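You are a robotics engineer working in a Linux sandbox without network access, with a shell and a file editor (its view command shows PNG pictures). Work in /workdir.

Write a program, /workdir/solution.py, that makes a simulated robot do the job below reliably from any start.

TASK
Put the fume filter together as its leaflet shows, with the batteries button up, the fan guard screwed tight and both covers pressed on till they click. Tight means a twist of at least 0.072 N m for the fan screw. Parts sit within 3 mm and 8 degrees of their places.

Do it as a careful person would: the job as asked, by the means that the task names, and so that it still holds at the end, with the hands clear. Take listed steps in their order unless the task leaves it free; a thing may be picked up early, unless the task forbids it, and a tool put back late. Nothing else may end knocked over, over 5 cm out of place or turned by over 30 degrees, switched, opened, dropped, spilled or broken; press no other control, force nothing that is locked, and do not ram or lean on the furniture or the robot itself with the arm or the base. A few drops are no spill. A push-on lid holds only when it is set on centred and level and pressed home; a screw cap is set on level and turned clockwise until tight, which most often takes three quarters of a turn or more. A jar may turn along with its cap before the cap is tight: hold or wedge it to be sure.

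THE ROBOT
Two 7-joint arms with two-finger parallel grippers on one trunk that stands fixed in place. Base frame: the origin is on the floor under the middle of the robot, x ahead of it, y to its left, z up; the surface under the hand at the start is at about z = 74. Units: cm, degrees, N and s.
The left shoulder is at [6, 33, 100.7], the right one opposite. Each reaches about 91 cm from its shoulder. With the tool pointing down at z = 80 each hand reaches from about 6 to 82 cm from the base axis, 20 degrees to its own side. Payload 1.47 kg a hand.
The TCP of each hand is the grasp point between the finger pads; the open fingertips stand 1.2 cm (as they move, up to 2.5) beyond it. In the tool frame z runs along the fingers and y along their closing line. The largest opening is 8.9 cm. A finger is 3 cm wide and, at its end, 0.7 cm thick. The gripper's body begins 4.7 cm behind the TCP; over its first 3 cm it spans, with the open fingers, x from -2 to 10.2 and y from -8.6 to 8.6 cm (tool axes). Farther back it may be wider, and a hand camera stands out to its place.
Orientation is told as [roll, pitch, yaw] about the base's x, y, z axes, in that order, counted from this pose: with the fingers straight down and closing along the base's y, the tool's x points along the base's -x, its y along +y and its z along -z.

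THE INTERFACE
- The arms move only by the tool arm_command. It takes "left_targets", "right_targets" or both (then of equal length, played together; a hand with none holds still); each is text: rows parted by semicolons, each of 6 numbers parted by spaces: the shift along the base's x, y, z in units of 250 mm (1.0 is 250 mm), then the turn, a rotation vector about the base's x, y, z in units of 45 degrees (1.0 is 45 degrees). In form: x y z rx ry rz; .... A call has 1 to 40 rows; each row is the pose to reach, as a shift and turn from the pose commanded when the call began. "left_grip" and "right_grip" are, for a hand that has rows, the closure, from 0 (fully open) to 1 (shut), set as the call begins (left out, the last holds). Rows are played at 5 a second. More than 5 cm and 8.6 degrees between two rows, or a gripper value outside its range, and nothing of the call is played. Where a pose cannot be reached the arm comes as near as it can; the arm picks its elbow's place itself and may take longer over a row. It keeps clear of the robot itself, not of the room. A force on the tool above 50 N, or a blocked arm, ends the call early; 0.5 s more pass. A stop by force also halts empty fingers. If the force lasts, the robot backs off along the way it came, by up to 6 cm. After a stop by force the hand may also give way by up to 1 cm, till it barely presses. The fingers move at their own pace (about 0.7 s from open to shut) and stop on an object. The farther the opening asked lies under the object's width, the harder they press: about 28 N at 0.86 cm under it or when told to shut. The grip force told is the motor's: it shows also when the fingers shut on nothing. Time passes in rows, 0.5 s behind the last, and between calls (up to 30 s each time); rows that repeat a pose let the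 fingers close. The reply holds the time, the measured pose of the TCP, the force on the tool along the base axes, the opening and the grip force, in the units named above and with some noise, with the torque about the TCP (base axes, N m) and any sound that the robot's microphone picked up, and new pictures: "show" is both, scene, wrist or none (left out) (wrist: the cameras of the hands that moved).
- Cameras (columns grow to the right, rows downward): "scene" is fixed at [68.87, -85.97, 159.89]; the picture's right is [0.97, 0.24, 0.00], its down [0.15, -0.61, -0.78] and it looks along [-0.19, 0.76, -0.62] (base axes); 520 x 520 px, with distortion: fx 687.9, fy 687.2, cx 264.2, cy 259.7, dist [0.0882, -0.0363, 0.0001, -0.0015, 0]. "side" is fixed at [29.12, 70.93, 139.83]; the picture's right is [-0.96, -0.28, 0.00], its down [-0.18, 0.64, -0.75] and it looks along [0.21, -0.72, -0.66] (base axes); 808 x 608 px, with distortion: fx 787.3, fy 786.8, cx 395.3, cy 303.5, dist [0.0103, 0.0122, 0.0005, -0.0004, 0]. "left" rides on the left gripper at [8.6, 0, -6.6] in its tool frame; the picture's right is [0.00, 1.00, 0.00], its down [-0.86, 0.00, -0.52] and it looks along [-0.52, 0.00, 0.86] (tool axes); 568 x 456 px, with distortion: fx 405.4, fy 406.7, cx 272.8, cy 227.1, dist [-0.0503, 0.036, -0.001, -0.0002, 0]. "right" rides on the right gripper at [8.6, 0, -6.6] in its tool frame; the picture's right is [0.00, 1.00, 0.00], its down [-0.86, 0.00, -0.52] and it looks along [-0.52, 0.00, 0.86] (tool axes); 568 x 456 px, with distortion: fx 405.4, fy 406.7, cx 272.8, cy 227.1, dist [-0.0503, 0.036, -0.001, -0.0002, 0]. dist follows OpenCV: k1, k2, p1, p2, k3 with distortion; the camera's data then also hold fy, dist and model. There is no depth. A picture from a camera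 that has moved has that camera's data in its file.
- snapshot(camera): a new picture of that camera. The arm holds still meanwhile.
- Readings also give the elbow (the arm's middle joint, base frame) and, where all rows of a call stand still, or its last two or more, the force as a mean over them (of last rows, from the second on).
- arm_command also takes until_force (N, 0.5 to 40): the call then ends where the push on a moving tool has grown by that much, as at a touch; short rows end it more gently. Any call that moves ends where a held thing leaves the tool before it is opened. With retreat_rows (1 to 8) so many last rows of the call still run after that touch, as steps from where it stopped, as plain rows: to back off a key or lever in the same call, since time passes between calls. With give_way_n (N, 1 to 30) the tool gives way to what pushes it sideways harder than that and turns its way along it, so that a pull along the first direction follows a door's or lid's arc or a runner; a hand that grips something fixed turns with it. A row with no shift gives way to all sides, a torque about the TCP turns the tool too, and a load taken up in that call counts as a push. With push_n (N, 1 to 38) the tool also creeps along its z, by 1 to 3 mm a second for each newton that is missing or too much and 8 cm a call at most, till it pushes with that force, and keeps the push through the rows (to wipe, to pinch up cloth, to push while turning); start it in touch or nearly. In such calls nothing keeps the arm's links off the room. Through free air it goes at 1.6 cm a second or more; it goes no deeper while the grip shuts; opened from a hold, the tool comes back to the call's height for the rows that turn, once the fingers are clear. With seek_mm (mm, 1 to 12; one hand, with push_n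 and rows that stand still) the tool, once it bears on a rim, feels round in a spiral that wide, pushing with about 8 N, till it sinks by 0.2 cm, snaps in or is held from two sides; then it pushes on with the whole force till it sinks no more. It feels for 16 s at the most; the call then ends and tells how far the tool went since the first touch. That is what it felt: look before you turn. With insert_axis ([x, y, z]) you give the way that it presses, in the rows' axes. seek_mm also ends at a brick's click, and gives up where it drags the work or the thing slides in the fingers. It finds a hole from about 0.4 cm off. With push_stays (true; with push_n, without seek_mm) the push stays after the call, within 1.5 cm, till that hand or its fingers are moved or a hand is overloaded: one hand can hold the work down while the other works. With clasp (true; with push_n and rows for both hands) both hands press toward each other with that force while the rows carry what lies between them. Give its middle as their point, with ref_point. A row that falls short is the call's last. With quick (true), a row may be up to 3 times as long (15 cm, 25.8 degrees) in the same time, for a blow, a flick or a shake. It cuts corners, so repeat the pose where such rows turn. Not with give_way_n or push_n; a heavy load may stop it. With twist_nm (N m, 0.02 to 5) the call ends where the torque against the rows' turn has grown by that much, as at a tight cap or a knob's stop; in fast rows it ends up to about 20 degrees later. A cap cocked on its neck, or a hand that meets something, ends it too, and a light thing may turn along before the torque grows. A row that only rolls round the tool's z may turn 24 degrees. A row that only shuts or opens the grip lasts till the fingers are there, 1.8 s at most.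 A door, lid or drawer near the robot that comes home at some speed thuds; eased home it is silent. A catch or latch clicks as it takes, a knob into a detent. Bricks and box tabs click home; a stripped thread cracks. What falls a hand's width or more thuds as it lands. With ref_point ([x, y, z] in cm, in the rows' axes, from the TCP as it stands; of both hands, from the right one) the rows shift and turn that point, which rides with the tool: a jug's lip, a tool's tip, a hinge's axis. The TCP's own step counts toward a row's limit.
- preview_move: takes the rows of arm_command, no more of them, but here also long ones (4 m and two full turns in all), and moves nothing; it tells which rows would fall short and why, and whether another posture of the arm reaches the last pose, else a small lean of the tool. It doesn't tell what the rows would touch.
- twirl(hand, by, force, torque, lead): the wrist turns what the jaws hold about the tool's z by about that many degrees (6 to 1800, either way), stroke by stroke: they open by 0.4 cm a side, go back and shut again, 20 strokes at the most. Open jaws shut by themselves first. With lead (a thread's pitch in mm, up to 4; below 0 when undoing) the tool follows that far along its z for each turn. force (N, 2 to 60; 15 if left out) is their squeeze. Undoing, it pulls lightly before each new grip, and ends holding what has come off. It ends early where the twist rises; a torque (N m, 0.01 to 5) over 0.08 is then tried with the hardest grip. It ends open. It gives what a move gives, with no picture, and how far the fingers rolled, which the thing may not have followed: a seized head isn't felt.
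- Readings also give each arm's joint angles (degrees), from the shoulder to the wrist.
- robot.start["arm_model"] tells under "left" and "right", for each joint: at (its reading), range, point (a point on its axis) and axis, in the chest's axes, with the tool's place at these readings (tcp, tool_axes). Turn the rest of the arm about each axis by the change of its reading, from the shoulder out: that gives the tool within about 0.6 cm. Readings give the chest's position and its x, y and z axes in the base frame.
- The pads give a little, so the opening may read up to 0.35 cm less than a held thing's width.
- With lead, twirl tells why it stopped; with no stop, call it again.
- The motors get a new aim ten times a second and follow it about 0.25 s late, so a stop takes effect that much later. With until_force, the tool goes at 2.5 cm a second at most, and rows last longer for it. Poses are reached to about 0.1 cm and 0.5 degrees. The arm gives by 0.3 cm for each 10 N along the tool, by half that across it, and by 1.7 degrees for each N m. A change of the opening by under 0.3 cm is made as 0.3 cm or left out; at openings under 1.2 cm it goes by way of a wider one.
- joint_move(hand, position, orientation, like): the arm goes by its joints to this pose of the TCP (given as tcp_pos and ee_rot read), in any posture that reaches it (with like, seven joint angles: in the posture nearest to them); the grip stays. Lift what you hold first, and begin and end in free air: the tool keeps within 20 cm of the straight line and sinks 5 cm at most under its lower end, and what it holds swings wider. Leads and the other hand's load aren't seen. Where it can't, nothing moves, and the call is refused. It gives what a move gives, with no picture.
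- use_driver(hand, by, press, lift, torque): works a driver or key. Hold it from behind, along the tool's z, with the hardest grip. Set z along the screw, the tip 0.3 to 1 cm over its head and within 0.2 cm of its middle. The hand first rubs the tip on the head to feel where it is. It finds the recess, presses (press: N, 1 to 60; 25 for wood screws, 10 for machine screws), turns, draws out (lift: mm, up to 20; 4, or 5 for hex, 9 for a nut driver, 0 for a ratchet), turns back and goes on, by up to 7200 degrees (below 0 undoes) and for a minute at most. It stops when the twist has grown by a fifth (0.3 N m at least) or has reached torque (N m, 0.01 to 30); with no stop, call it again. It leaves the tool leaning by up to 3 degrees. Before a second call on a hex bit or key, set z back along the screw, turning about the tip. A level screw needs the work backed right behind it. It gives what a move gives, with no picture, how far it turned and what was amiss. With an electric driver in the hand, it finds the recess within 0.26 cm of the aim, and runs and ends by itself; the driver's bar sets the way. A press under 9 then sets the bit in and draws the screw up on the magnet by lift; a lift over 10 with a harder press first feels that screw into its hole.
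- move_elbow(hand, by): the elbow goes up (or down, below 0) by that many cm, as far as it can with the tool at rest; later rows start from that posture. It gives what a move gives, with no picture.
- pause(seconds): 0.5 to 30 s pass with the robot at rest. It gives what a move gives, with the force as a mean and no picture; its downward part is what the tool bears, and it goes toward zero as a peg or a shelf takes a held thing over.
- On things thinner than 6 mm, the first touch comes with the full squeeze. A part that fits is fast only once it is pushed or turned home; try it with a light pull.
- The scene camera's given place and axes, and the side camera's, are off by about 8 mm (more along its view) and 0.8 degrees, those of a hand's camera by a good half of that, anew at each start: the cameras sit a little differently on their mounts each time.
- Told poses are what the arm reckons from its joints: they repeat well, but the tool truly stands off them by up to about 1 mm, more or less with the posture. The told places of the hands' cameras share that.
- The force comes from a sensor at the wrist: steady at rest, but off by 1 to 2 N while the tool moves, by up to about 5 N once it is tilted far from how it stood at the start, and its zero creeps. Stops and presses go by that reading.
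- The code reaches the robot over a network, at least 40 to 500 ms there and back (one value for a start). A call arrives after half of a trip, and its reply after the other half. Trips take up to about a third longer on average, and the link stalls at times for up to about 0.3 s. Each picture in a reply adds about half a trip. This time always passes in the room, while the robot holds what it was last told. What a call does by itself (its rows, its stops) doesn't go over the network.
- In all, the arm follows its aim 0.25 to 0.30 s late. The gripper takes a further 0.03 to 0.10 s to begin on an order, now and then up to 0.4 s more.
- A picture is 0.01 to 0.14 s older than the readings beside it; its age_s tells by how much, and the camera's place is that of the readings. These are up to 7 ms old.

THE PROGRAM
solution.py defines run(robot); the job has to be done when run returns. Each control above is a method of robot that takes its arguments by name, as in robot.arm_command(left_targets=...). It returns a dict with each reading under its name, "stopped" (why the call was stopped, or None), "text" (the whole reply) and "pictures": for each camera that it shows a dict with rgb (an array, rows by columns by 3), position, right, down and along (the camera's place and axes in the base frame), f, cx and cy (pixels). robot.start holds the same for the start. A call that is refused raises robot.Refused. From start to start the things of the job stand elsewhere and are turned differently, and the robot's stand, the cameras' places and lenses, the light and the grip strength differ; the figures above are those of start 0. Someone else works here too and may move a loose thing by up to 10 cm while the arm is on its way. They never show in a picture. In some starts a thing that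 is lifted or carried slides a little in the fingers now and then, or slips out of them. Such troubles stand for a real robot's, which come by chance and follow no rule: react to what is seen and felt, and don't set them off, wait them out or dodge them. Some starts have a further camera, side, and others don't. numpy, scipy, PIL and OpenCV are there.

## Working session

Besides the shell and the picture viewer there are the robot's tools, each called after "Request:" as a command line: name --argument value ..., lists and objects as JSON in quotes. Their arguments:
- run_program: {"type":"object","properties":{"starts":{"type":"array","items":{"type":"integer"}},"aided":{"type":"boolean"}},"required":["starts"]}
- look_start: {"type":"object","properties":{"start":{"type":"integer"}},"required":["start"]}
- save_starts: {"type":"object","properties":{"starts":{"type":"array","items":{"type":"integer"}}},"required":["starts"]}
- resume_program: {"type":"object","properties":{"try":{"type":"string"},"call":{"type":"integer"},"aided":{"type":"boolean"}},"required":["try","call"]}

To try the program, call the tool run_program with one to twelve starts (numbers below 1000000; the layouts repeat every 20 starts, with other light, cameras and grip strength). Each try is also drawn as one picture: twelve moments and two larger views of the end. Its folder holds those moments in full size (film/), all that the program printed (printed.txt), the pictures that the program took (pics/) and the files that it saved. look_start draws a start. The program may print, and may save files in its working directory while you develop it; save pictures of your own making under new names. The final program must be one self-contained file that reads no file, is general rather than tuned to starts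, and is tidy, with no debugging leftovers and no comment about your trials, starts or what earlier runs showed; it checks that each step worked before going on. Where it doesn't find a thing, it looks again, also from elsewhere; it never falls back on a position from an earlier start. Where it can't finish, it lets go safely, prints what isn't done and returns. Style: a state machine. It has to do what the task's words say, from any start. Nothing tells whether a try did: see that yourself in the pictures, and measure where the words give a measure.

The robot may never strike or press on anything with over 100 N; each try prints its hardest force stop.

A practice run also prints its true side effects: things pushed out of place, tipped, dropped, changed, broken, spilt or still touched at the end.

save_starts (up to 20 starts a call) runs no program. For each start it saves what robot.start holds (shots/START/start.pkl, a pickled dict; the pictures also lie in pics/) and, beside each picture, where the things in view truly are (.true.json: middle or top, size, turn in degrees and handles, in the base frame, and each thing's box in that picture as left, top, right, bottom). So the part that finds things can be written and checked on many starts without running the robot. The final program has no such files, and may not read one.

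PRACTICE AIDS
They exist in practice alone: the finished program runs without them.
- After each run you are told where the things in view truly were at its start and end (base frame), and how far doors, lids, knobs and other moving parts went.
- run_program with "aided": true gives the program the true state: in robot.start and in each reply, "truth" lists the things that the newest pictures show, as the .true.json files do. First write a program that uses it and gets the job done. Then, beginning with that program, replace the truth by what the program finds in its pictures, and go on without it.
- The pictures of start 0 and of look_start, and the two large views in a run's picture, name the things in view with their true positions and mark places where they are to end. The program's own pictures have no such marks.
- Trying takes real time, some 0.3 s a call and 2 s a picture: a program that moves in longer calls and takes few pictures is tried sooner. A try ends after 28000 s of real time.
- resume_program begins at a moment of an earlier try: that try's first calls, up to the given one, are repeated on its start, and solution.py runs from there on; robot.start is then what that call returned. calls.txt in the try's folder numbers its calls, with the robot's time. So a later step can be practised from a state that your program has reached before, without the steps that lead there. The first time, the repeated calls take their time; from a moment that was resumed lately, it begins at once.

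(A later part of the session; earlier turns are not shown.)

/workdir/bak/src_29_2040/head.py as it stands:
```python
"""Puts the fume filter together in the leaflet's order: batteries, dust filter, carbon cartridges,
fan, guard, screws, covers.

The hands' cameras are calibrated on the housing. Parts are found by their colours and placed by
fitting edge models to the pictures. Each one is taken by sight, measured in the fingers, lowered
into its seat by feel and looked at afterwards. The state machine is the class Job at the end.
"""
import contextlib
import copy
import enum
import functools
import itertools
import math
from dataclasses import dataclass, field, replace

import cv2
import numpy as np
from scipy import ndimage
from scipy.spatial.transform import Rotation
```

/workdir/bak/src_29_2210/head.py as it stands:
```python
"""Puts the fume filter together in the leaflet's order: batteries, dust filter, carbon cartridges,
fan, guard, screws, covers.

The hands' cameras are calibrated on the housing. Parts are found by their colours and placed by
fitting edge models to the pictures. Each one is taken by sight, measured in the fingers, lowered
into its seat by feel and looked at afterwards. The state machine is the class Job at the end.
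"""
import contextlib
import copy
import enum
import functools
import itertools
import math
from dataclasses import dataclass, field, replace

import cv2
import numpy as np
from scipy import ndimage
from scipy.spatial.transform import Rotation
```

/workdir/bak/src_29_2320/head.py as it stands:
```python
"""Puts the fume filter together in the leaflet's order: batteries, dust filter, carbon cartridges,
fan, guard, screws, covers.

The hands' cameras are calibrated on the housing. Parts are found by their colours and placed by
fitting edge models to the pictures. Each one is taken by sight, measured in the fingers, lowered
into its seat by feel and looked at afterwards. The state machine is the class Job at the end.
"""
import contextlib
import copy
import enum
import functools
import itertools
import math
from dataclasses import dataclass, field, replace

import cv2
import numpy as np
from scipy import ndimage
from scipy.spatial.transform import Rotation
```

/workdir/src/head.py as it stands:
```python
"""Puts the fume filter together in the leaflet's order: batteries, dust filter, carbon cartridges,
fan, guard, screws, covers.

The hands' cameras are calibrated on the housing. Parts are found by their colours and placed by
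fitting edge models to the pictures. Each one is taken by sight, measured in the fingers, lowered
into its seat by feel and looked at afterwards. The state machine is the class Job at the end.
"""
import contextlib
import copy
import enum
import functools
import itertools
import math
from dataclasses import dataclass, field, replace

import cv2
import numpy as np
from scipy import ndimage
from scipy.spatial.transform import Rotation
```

Request:
run_program --starts '[78,79,80,82,84,87,88,89]'

```text
start 78: the program ran to its end; ended at 1208 s after 603 calls; force stops 0; side effects: none; picture: runs/059_start78/film.png
truly, at the start (base frame, cm): green battery middle [66.9, 29.1, 77.5], turned 73.0 degrees; green battery middle [54.9, 10.8, 77.5], turned -140.0 degrees; yellow dust filter middle [55.5, 29.0, 77.5], turned -90.0 degrees; carbon cartridge middle [76.0, 28.0, 74.8], turned 160.0 degrees; carbon cartridge middle [44.2, -3.0, 77.5], turned -11.0 degrees; filter fan middle [50.0, -7.7, 75.6], turned 13.0 degrees; fan guard middle [70.2, -27.7, 75.3], turned 117.0 degrees; fan screw middle [45.2, 8.7, 75.2], turned 111.0 degrees; fan screw middle [45.0, -17.7, 75.2], turned 101.0 degrees; green battery cover middle [51.3, 6.1, 76.1], turned -83.0 degrees; blue cartridge cover middle [48.0, 19.2, 76.1], turned -95.0 degrees; stubby screwdriver middle [52.0, -23.6, 79.7], turned 95.0 degrees; fume filter parts board middle [56.0, 2.5, 75.9], turned -90.0 degrees; fume filter housing middle [61.5, 2.5, 76.9], turned -90.0 degrees
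truly, at the end (base frame, cm): green battery middle [62.7, 9.9, 77.9], turned 79.0 degrees; green battery middle [60.3, 9.9, 77.9], turned -141.0 degrees; yellow dust filter middle [61.5, 6.9, 77.9], turned -90.0 degrees; carbon cartridge middle [61.5, 2.8, 77.9], turned -90.0 degrees; carbon cartridge middle [61.5, 5.0, 77.9], turned -90.0 degrees; filter fan middle [61.5, -3.0, 79.2], turned 91.0 degrees; fan guard middle [61.5, -3.0, 79.8], turned 92.0 degrees; fan screw middle [64.2, -3.0, 79.4], turned -26.0 degrees; fan screw middle [58.8, -3.0, 79.4], turned -176.0 degrees; green battery cover middle [61.5, 9.9, 79.7], turned -90.0 degrees; blue cartridge cover middle [61.5, 4.6, 79.7], turned -90.0 degrees; folded teal t-shirt middle [57.6, 54.1, 76.9], turned -89.0 degrees; folded teal t-shirt middle [59.3, 54.6, 74.9], turned -91.0 degrees
The fume filter is put together.

start 79: the program ran to its end; ended at 1754 s after 945 calls; force stops 0; side effects: none; picture: runs/059_start79/film.png
truly, at the start (base frame, cm): green battery middle [46.1, 3.5, 77.5], turned 91.0 degrees; green battery middle [69.8, 11.1, 77.5], turned -19.0 degrees; yellow dust filter middle [55.5, 29.0, 77.5], turned -90.0 degrees; carbon cartridge middle [41.3, 12.5, 77.5], turned -94.0 degrees; carbon cartridge middle [69.9, 21.6, 77.5], turned -174.0 degrees; filter fan middle [42.5, -4.9, 75.6], turned 74.0 degrees; fan guard middle [66.3, -31.3, 75.2], turned 162.0 degrees; fan screw middle [39.9, 4.8, 75.2], turned 166.0 degrees; fan screw middle [70.6, 2.3, 75.2], turned -117.0 degrees; green battery cover middle [74.3, 28.6, 75.7], turned 39.0 degrees; blue cartridge cover middle [52.1, 3.1, 76.1], turned -179.0 degrees; stubby screwdriver middle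 [52.0, -23.6, 79.7], turned 95.0 degrees; fume filter parts board middle [56.0, 2.5, 75.9], turned -90.0 degrees; fume filter housing middle [61.5, 2.5, 76.9], turned -90.0 degrees
truly, at the end (base frame, cm): green battery middle [63.5, 12.7, 77.9], turned 97.0 degrees; green battery middle [61.1, 12.7, 77.9], turned 107.0 degrees; yellow dust filter middle [62.3, 9.7, 77.9], turned -88.0 degrees; carbon cartridge middle [62.4, 7.8, 77.9], turned -88.0 degrees; carbon cartridge middle [62.4, 5.6, 77.9], turned -88.0 degrees; filter fan middle [62.6, -0.2, 79.2], turned 91.0 degrees; fan guard middle [62.6, -0.1, 79.8], turned -89.0 degrees; fan screw middle [65.3, -0.1, 79.4], turned 154.0 degrees; fan screw middle [59.9, -0.3, 79.4], turned 81.0 degrees; green battery cover middle [62.3, 12.7, 79.7], turned -88.0 degrees; blue cartridge cover middle [62.4, 7.4, 79.7], turned -88.0 degrees; folded teal t-shirt middle [57.6, 54.1, 76.9], turned -89.0 degrees; folded teal t-shirt middle [59.3, 54.6, 74.9], turned -91.0 degrees
fit, carbon cartridge: the part has left the fingers
check, screwdriver: the part is not seen in its seat
take, blue cover: the part is not where it was
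take, green cover: the part is not where it was
fit, green cover: the part has left the fingers
set_down, green cover: the part has left the fingers
The fume filter is put together.

start 80: the program ran to its end; ended at 1018 s after 507 calls; force stops 0; side effects: none; picture: runs/059_start80/film.png
truly, at the start (base frame, cm): green battery middle [44.2, -1.2, 77.5], turned -69.0 degrees; green battery middle [44.0, 34.9, 77.5], turned 62.0 degrees; yellow dust filter middle [50.5, 34.0, 77.5], turned -90.0 degrees; carbon cartridge middle [64.4, 24.1, 77.5], turned 36.0 degrees; carbon cartridge middle [56.8, 28.6, 77.5], turned 92.0 degrees; filter fan middle [44.7, 8.3, 75.6], turned 59.0 degrees; fan guard middle [54.6, -18.8, 75.3], turned -33.0 degrees; fan screw middle [39.8, -14.3, 75.2], turned 149.0 degrees; fan screw middle [63.5, -1.5, 75.2], turned -1.0 degrees; green battery cover middle [64.3, 31.6, 76.1], turned 49.0 degrees; blue cartridge cover middle [56.4, 22.2, 76.1], turned -67.0 degrees; stubby screwdriver middle [47.0, -18.7, 79.7], turned 95.0 degrees; fume filter parts board middle [51.0, 7.5, 75.9], turned -90.0 degrees; folded teal t-shirt middle [52.7, 59.1, 76.9], turned -89.0 degrees; fume filter housing middle [56.5, 7.5, 76.9], turned -90.0 degrees; folded teal t-shirt middle [54.4, 59.6, 74.9], turned -91.0 degrees
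truly, at the end (base frame, cm): green battery middle [57.6, 14.9, 77.9], turned -65.0 degrees; green battery middle [55.2, 14.9, 77.9], turned 169.0 degrees; yellow dust filter middle [56.5, 11.9, 77.9], turned -90.0 degrees; carbon cartridge middle [56.5, 7.8, 77.9], turned 90.0 degrees; carbon cartridge middle [56.4, 10.0, 77.9], turned 90.0 degrees; filter fan middle [56.4, 2.1, 79.2], turned 91.0 degrees; fan guard middle [56.4, 2.1, 79.8], turned 91.0 degrees; fan screw middle [53.8, 2.0, 79.4], turned 2.0 degrees; fan screw middle [59.2, 2.0, 79.4], turned 62.0 degrees; green battery cover middle [56.4, 14.9, 79.7], turned 90.0 degrees; blue cartridge cover middle [56.4, 9.6, 79.7], turned -90.0 degrees; folded teal t-shirt middle [52.7, 59.1, 76.9], turned -89.0 degrees; stubby screwdriver middle [47.0, -18.8, 79.7], turned 102.0 degrees
The fume filter is put together.

start 82: the program ran to its end; ended at 1331 s after 720 calls; force stops 0; side effects: none; picture: runs/059_start82/film.png
truly, at the start (base frame, cm): green battery middle [49.4, 24.7, 77.5], turned -163.0 degrees; green battery middle [60.3, 17.8, 77.5], turned 18.0 degrees; yellow dust filter middle [55.5, 29.0, 77.5], turned -90.0 degrees; carbon cartridge middle [44.1, 14.2, 77.5], turned -13.0 degrees; carbon cartridge middle [43.9, 3.7, 77.5], turned 53.0 degrees; filter fan middle [51.1, 5.5, 75.6], turned 169.0 degrees; fan guard middle [61.2, -27.2, 75.3], turned 77.0 degrees; fan screw middle [47.9, -16.2, 75.2], turned -171.0 degrees; fan screw middle [69.3, 12.1, 75.2], turned -58.0 degrees; green battery cover middle [73.9, 30.6, 75.8], turned 81.0 degrees; blue cartridge cover middle [41.1, 23.6, 76.1], turned -162.0 degrees; stubby screwdriver middle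 [52.0, -23.6, 79.7], turned 95.0 degrees; fume filter parts board middle [56.0, 2.5, 75.9], turned -90.0 degrees; fume filter housing middle [61.5, 2.5, 76.9], turned -90.0 degrees
truly, at the end (base frame, cm): green battery middle [60.3, 9.9, 77.9], turned -162.0 degrees; green battery middle [62.7, 9.9, 77.9], turned 32.0 degrees; yellow dust filter middle [61.5, 6.9, 77.9], turned -90.0 degrees; carbon cartridge middle [61.6, 2.8, 77.9], turned -90.0 degrees; carbon cartridge middle [61.6, 5.0, 77.9], turned 90.0 degrees; filter fan middle [61.6, -3.0, 79.2], turned 91.0 degrees; fan guard middle [61.5, -2.9, 79.8], turned -89.0 degrees; fan screw middle [58.9, -3.0, 79.4], turned 4.0 degrees; fan screw middle [64.3, -3.0, 79.4], turned 75.0 degrees; green battery cover middle [61.5, 9.9, 79.7], turned -90.0 degrees; blue cartridge cover middle [61.6, 4.6, 79.7], turned -90.0 degrees; folded teal t-shirt middle [57.6, 54.1, 76.9], turned -89.0 degrees; folded teal t-shirt middle [59.3, 54.6, 74.9], turned -91.0 degrees; stubby screwdriver middle [52.0, -23.7, 79.7], turned 95.0 degrees
fit, battery: the part has left the fingers
fit, fan guard: the part has left the fingers
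fit, screw: the part has left the fingers
The fume filter is put together.

start 84: the program ran to its end; ended at 1395 s after 603 calls; force stops 0; side effects: none; picture: runs/059_start84/film.png
truly, at the start (base frame, cm): green battery middle [53.9, 17.4, 77.5], turned 15.0 degrees; green battery middle [47.7, 19.2, 77.5], turned 31.0 degrees; yellow dust filter middle [55.5, 34.0, 77.5], turned -90.0 degrees; carbon cartridge middle [48.0, 12.3, 77.5], turned -90.0 degrees; carbon cartridge middle [62.1, 35.4, 77.5], turned -41.0 degrees; filter fan middle [42.9, 1.9, 75.6], turned -71.0 degrees; fan guard middle [68.2, -20.1, 75.3], turned -108.0 degrees; fan screw middle [50.4, 2.5, 75.2], turned -30.0 degrees; fan screw middle [48.4, -15.1, 75.2], turned -21.0 degrees; green battery cover middle [63.9, 27.5, 76.1], turned 121.0 degrees; blue cartridge cover middle [42.9, 26.2, 76.1], turned -64.0 degrees; stubby screwdriver middle [52.0, -18.7, 79.7], turned 95.0 degrees; folded teal t-shirt middle [57.7, 59.1, 76.9], turned -89.0 degrees; folded teal t-shirt middle [59.4, 59.6, 74.9], turned -91.0 degrees; fume filter parts board middle [56.0, 7.5, 75.9], turned -90.0 degrees; fume filter housing middle [61.5, 7.5, 76.9], turned -90.0 degrees
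truly, at the end (base frame, cm): green battery middle [60.4, 15.0, 77.9], turned 168.0 degrees; green battery middle [62.7, 15.0, 77.9], turned 33.0 degrees; yellow dust filter middle [61.5, 12.0, 77.9], turned -90.0 degrees; carbon cartridge middle [61.5, 10.1, 77.9], turned -90.0 degrees; carbon cartridge middle [61.5, 7.9, 77.9], turned -90.0 degrees; filter fan middle [61.5, 2.1, 79.2], turned -90.0 degrees; fan guard middle [61.5, 2.1, 79.8], turned -91.0 degrees; fan screw middle [64.2, 2.1, 79.4], turned 109.0 degrees; fan screw middle [58.8, 2.1, 79.4], turned -15.0 degrees; green battery cover middle [61.5, 15.0, 79.7], turned 89.0 degrees; blue cartridge cover middle [61.5, 9.7, 79.7], turned -90.0 degrees; folded teal t-shirt middle [57.7, 59.1, 76.9], turned -89.0 degrees; folded teal t-shirt middle [59.4, 59.6, 74.9], turned -91.0 degrees
fit, fan guard: the part has left the fingers
The fume filter is put together.

start 87: the program ran to its end; ended at 1055 s after 548 calls; force stops 0; side effects: none; picture: runs/059_start87/film.png
truly, at the start (base frame, cm): green battery middle [66.3, -24.9, 77.5], turned 17.0 degrees; green battery middle [65.5, 3.4, 77.5], turned 36.0 degrees; yellow dust filter middle [50.5, 19.0, 77.5], turned -90.0 degrees; carbon cartridge middle [38.3, -4.0, 77.5], turned -175.0 degrees; carbon cartridge middle [45.7, 11.1, 77.5], turned -43.0 degrees; filter fan middle [46.5, -6.5, 75.6], turned 1.0 degrees; fan guard middle [66.7, -38.0, 75.3], turned -78.0 degrees; fan screw middle [45.4, -18.5, 75.2], turned -138.0 degrees; fan screw middle [63.6, -4.0, 75.2], turned 72.0 degrees; green battery cover middle [64.8, 18.2, 76.1], turned -5.0 degrees; blue cartridge cover middle [42.4, 20.5, 76.1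], turned 168.0 degrees; stubby screwdriver middle [47.0, -33.7, 79.7], turned 95.0 degrees; fume filter housing middle [56.5, -7.5, 76.9], turned -90.0 degrees; fume filter parts board middle [51.0, -7.5, 75.9], turned -90.0 degrees; folded teal t-shirt middle [52.7, 44.1, 76.9], turned -89.0 degrees
truly, at the end (base frame, cm): green battery middle [55.3, -0.2, 77.9], turned 77.0 degrees; green battery middle [57.6, -0.2, 77.9], turned 34.0 degrees; yellow dust filter middle [56.4, -3.2, 77.9], turned -90.0 degrees; carbon cartridge middle [56.4, -7.3, 77.9], turned -90.0 degrees; carbon cartridge middle [56.5, -5.1, 77.9], turned -90.0 degrees; filter fan middle [56.4, -13.1, 79.2], turned -89.0 degrees; fan guard middle [56.5, -13.1, 79.8], turned -89.0 degrees; fan screw middle [59.2, -13.1, 79.4], turned -23.0 degrees; fan screw middle [53.8, -13.1, 79.4], turned 159.0 degrees; green battery cover middle [56.5, -0.2, 79.7], turned -90.0 degrees; blue cartridge cover middle [56.5, -5.5, 79.7], turned 90.0 degrees; stubby screwdriver middle [47.0, -33.8, 79.7], turned 96.0 degrees; folded teal t-shirt middle [52.7, 44.1, 76.9], turned -89.0 degrees; folded teal t-shirt middle [54.4, 44.6, 74.9], turned -91.0 degrees
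take, screw: the fingers missed the part
The fume filter is put together.

start 88: the program ran to its end; ended at 1047 s after 627 calls; force stops 0; side effects: none; picture: runs/059_start88/film.png
truly, at the start (base frame, cm): green battery middle [39.8, 13.4, 77.5], turned 3.0 degrees; green battery middle [60.2, 13.0, 77.5], turned -71.0 degrees; yellow dust filter middle [45.5, 24.0, 77.5], turned -90.0 degrees; carbon cartridge middle [32.3, 6.6, 77.5], turned -3.0 degrees; carbon cartridge middle [62.1, -3.5, 77.5], turned 162.0 degrees; filter fan middle [52.6, -16.5, 75.6], turned 88.0 degrees; fan guard middle [54.6, -36.4, 75.2], turned 54.0 degrees; fan screw middle [36.5, -17.3, 75.2], turned 81.0 degrees; fan screw middle [51.5, -24.8, 75.2], turned 46.0 degrees; green battery cover middle [45.5, 15.7, 76.1], turned 6.0 degrees; blue cartridge cover middle [34.6, -1.7, 76.1], turned 45.0 degrees; stubby screwdriver middle [42.0, -28.7, 79.7], turned 95.0 degrees; fume filter housing middle [51.5, -2.5, 76.9], turned -90.0 degrees; fume filter parts board middle [46.0, -2.5, 75.9], turned -90.0 degrees; fume filter leaflet middle [75.0, -2.5, 87.3], turned -90.0 degrees
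truly, at the end (base frame, cm): green battery middle [52.6, 5.1, 77.9], turned 3.0 degrees; green battery middle [50.2, 5.1, 77.9], turned -122.0 degrees; yellow dust filter middle [51.4, 2.1, 77.9], turned -90.0 degrees; carbon cartridge middle [51.4, -2.0, 77.9], turned -90.0 degrees; carbon cartridge middle [51.4, 0.2, 77.9], turned 90.0 degrees; filter fan middle [51.4, -7.8, 79.2], turned 90.0 degrees; fan guard middle [51.3, -7.7, 79.8], turned 90.0 degrees; fan screw middle [48.4, -7.6, 80.6], turned 68.0 degrees; fan screw middle [54.1, -7.8, 79.5], turned 109.0 degrees; green battery cover middle [45.4, 15.8, 76.1], turned 6.0 degrees; blue cartridge cover middle [34.6, -1.6, 76.1], turned 45.0 degrees; folded teal t-shirt middle [47.6, 49.1, 76.9], turned -89.0 degrees; stubby screwdriver middle [42.0, -28.5, 79.7], turned 95.0 degrees; folded teal t-shirt middle [49.3, 49.6, 74.9], turned -91.0 degrees
fit, screw: the part does not go in
fit, screw: the arm finds no way
fit, screw: the arm finds no way
fit, screw: the arm finds no way
fit, screw: the arm finds no way
fit, screw: the arm finds no way
fit, screw: the arm finds no way
fit, screw: the arm finds no way
fit, screw: the arm finds no way
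fit, screw: the arm finds no way
Not done: screw, screwdriver, blue cover, green cover, tightening a screw, tightening a screw

start 89: the program ran to its end; ended at 1684 s after 917 calls; force stops 0; side effects: none; picture: runs/059_start89/film.png
truly, at the start (base frame, cm): green battery middle [41.9, 9.8, 77.5], turned -111.0 degrees; green battery middle [61.6, 27.0, 77.5], turned 136.0 degrees; yellow dust filter middle [45.5, 34.0, 77.5], turned -90.0 degrees; carbon cartridge middle [43.9, 27.1, 77.5], turned 38.0 degrees; carbon cartridge middle [33.8, 28.6, 77.5], turned 153.0 degrees; filter fan middle [32.2, -7.2, 75.6], turned 0.0 degrees; fan guard middle [54.0, -24.7, 75.3], turned -168.0 degrees; fan screw middle [46.5, -7.9, 75.2], turned -39.0 degrees; fan screw middle [34.3, -0.6, 75.2], turned 130.0 degrees; green battery cover middle [32.3, 36.2, 76.1], turned 55.0 degrees; blue cartridge cover middle [31.2, 12.7, 76.1], turned 150.0 degrees; stubby screwdriver middle [42.0, -18.7, 79.7], turned 95.0 degrees; fume filter housing middle [51.5, 7.5, 76.9], turned -90.0 degrees; fume filter parts board middle [46.0, 7.5, 75.9], turned -90.0 degrees; folded teal t-shirt middle [47.6, 59.1, 76.9], turned -89.0 degrees; folded teal t-shirt middle [49.3, 59.6, 74.9], turned -91.0 degrees
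truly, at the end (base frame, cm): green battery middle [52.7, 15.0, 77.9], turned -110.0 degrees; green battery middle [50.3, 14.9, 77.9], turned -101.0 degrees; yellow dust filter middle [51.5, 12.0, 77.9], turned -90.0 degrees; carbon cartridge middle [51.5, 10.1, 77.9], turned 90.0 degrees; carbon cartridge middle [51.5, 7.9, 77.9], turned 90.0 degrees; filter fan middle [51.4, 2.1, 79.2], turned -90.0 degrees; fan guard middle [39.4, 4.8, 75.3], turned -150.0 degrees; fan screw middle [46.4, -7.9, 75.2], turned -40.0 degrees; fan screw middle [34.3, -0.6, 75.2], turned 130.0 degrees; green battery cover middle [32.3, 36.2, 76.1], turned 55.0 degrees; blue cartridge cover middle [31.2, 12.7, 76.1], turned 150.0 degrees; folded teal t-shirt middle [47.6, 59.1, 76.9], turned -89.0 degrees; folded teal t-shirt middle [49.3, 59.6, 74.9], turned -91.0 degrees; stubby screwdriver middle [42.0, -18.6, 79.7], turned 95.0 degrees
fit, fan guard: the part has left the fingers
Not done: fan guard, screw, screw, screwdriver, blue cover, green cover, tightening a screw, tightening a screw
```

```bash
cd /workdir; ls src tmp/*.py | head -80; cat runs/059_start88/printed.txt; tail -60 runs/059_start88/calls.txt | cut -c1-220
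```

```text
tmp/_all.py
tmp/base.py
tmp/blk.py
tmp/build.py
tmp/c1.py
tmp/c2.py
tmp/c3.py
tmp/c4.py
tmp/c5.py
tmp/c6.py
tmp/c7.py
tmp/cam.py
tmp/collect.py
tmp/crop.py
tmp/d1.py
tmp/d2.py
tmp/d3.py
tmp/d4.py
tmp/d5.py
tmp/d6.py
tmp/d7.py
tmp/dev.py
tmp/dls.py
tmp/dr.py
tmp/dv.py
tmp/dv2.py
tmp/e1.py
tmp/e2.py
tmp/e3.py
tmp/e4.py
tmp/e5.py
tmp/e_1.py
tmp/e_2.py
tmp/e_3.py
tmp/e_4.py
tmp/e_5.py
tmp/ed.py
tmp/ed1.py
tmp/ed2.py
tmp/exp1.py
tmp/exp_head.py
tmp/fin.py
tmp/fing.py
tmp/fit_housing.py
tmp/g_a.py
tmp/g_b.py
tmp/g_c.py
tmp/g_d.py
tmp/g_e.py
tmp/g_f.py
tmp/g_g.py
tmp/g_h.py
tmp/g_i.py
tmp/g_j.py
tmp/g_k.py
tmp/h_a.py
tmp/h_b.py
tmp/h_c.py
tmp/h_d.py
tmp/h_e.py
tmp/hd.py
tmp/insp.py
tmp/kin.py
tmp/lib.py
tmp/mc.py
tmp/mem.py
tmp/mont.py
tmp/opt.py
tmp/ov.py
tmp/pnp.py
tmp/push_exp.py
tmp/rp.py
tmp/run1.py
tmp/run2.py
tmp/run3.py
tmp/s_a.py
tmp/s_b.py
tmp/s_c.py
tmp/s_d.py
tmp/s_e.py
fit, screw: the part does not go in
fit, screw: the arm finds no way
fit, screw: the arm finds no way
fit, screw: the arm finds no way
fit, screw: the arm finds no way
fit, screw: the arm finds no way
fit, screw: the arm finds no way
fit, screw: the arm finds no way
fit, screw: the arm finds no way
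fit, screw: the arm finds no way
Not done: screw, screwdriver, blue cover, green cover, tightening a screw, tightening a screw
568 939.4 s arm_command
569 940.2 s arm_command
570 943.2 s arm_command
571 944.5 s arm_command
572 945.6 s arm_command
573 946.5 s arm_command
574 947.3 s arm_command
575 949.8 s arm_command
576 951.2 s arm_command
577 952.8 s arm_command
578 953.8 s arm_command
579 954.7 s arm_command
580 955.6 s arm_command
581 957.9 s arm_command
582 959.8 s arm_command
583 960.8 s arm_command
584 961.7 s arm_command
585 962.6 s arm_command
586 964.7 s arm_command
587 966.3 s arm_command
588 967.4 s arm_command
589 968.3 s arm_command
590 969.2 s arm_command
591 971.4 s arm_command
592 972.5 s arm_command
593 973.6 s arm_command
594 974.7 s arm_command
595 975.6 s arm_command
596 976.4 s arm_command
597 979.5 s arm_command
598 980.7 s arm_command
599 982.0 s arm_command
600 983.1 s arm_command
601 984.2 s arm_command
602 985.1 s arm_command
603 986.0 s arm_command
604 988.2 s arm_command
605 989.3 s arm_command
606 990.4 s arm_command
607 991.4 s arm_command
608 992.3 s arm_command
609 993.2 s arm_command
610 995.5 s arm_command
611 996.5 s arm_command
612 997.6 s arm_command
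613 998.7 s arm_command
614 999.5 s arm_command
615 1000.4 s arm_command
616 1002.7 s arm_command
617 1003.8 s arm_command
618 1004.9 s arm_command
619 1006.0 s arm_command
620 1006.8 s arm_command
621 1038.5 s arm_command
622 1039.5 s arm_command
623 1040.6 s arm_command
624 1041.6 s arm_command
625 1042.6 s joint_move
626 1045.2 s joint_move
627 1047.1 s joint_move
```

View /workdir/runs/059_start88/film.png

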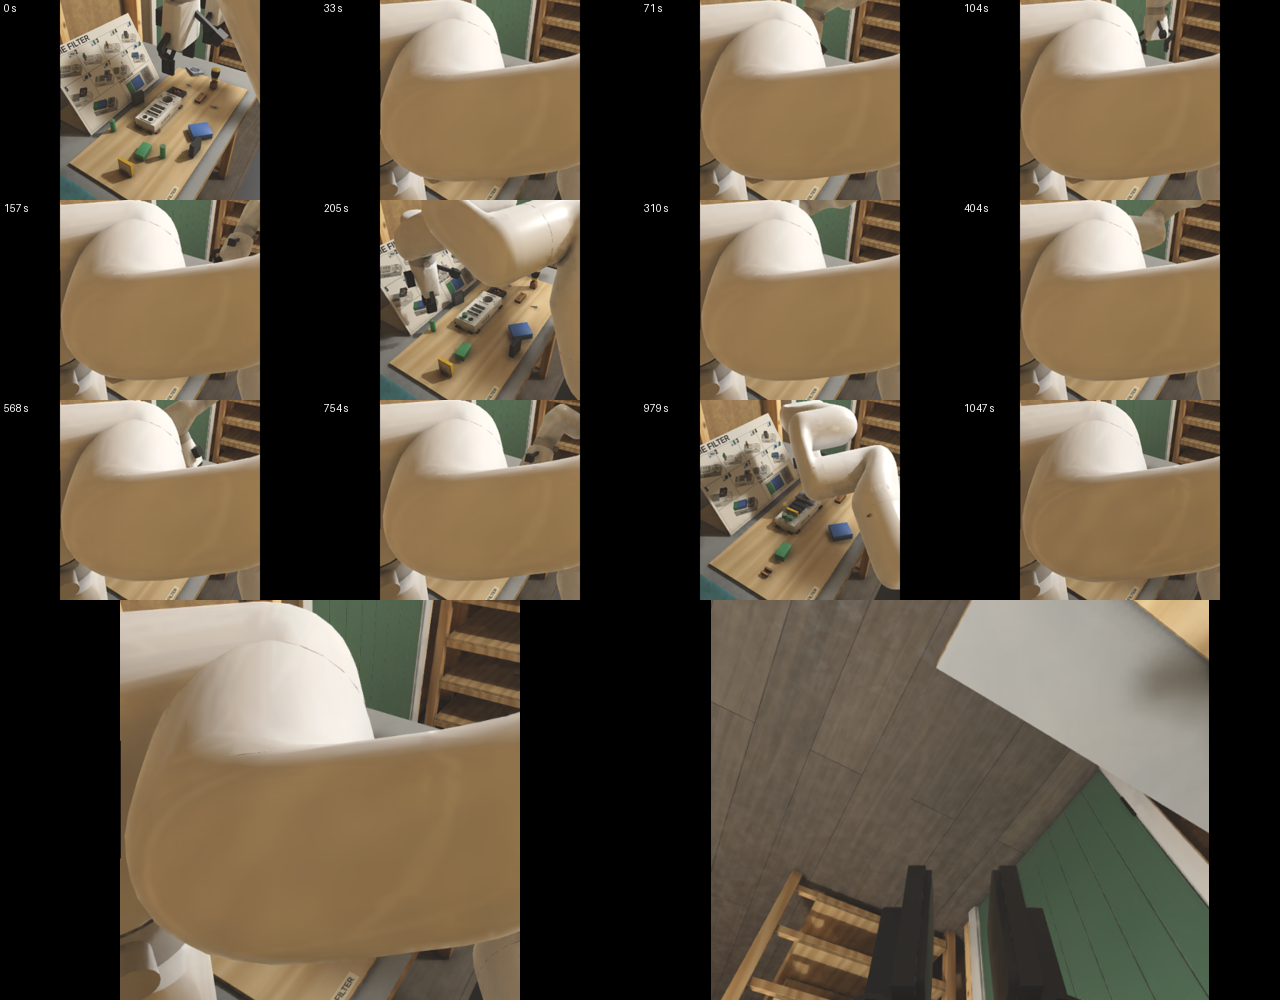

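View /workdir/runs/059_start89/film.png

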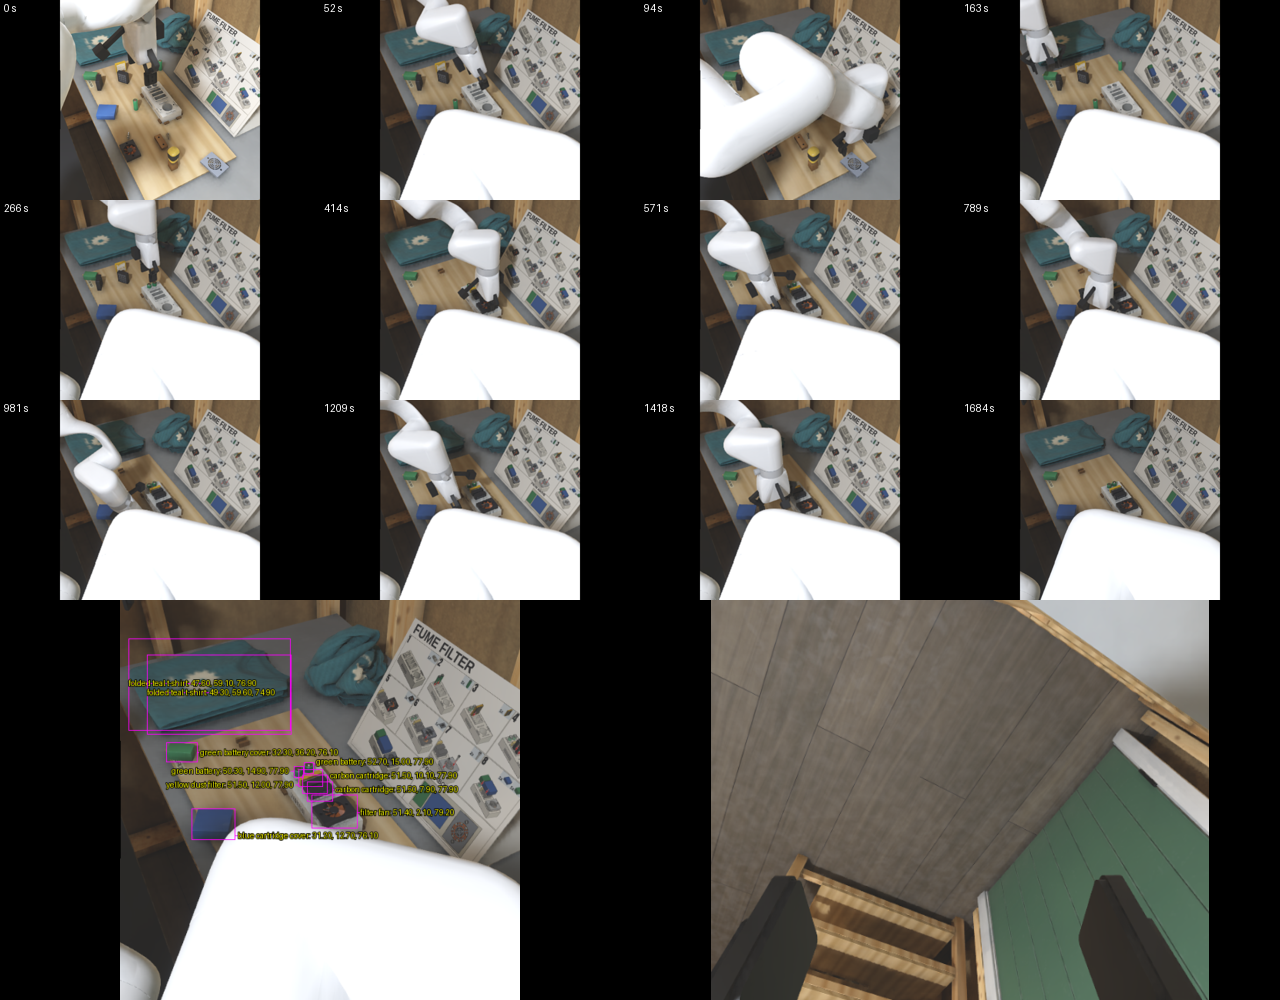

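```bash
cd /workdir; ls; cat tmp/build.py; ls -la bak/src_29_2320; wc -l bak/src_29_2320/*
```

```text
bak
pics
runs
shots
solution.py
src
start0
tmp
"""build.py final | dev [run call] [extra.py]"""
import glob,sys
src='\n\n\n'.join(open(f).read().strip('\n') for f in ['/workdir/src/head.py']+sorted(glob.glob('/workdir/src/[a-z]_*.py')))+'\n\n\n'
args=sys.argv[2:]
if sys.argv[1]=='final':
    src=''.join(l for l in src.splitlines(True) if '#DEV' not in l)
else:
    src+=open('/workdir/tmp/dev.py').read()
    for f in [a for a in args if a.endswith('.py')]: src+=open(f).read()
    args=[a for a in args if not a.endswith('.py')]
    if args: src+=f'RESUME = ({args[0]!r}, {args[1]})\n'
open('/workdir/solution.py','w').write(src.rstrip()+'\n')
compile(src,'solution.py','exec'); print(len(src.splitlines()),'lines')
total 168
drwxr-xr-x  2 agent agent  4096 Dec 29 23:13 .
drwxr-xr-x 21 agent agent  4096 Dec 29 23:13 ..
-rw-r--r--  1 agent agent  5826 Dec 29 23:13 a_geometry.py
-rw-r--r--  1 agent agent  5779 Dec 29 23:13 b_robot_model.py
-rw-r--r--  1 agent agent 18012 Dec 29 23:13 c_vision.py
-rw-r--r--  1 agent agent 14625 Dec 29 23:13 d_things.py
-rw-r--r--  1 agent agent  6276 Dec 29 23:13 e_calibration.py
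-rw-r--r--  1 agent agent 27711 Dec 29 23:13 f_search.py
-rw-r--r--  1 agent agent 18290 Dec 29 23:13 g_planning.py
-rw-r--r--  1 agent agent 15860 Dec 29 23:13 h_arm.py
-rw-r--r--  1 agent agent   664 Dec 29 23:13 head.py
-rw-r--r--  1 agent agent 31500 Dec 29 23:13 i_job.py
   160 bak/src_29_2320/a_geometry.py
   119 bak/src_29_2320/b_robot_model.py
   370 bak/src_29_2320/c_vision.py
   274 bak/src_29_2320/d_things.py
   119 bak/src_29_2320/e_calibration.py
   489 bak/src_29_2320/f_search.py
   338 bak/src_29_2320/g_planning.py
   324 bak/src_29_2320/h_arm.py
    20 bak/src_29_2320/head.py
   611 bak/src_29_2320/i_job.py
  2824 total
```

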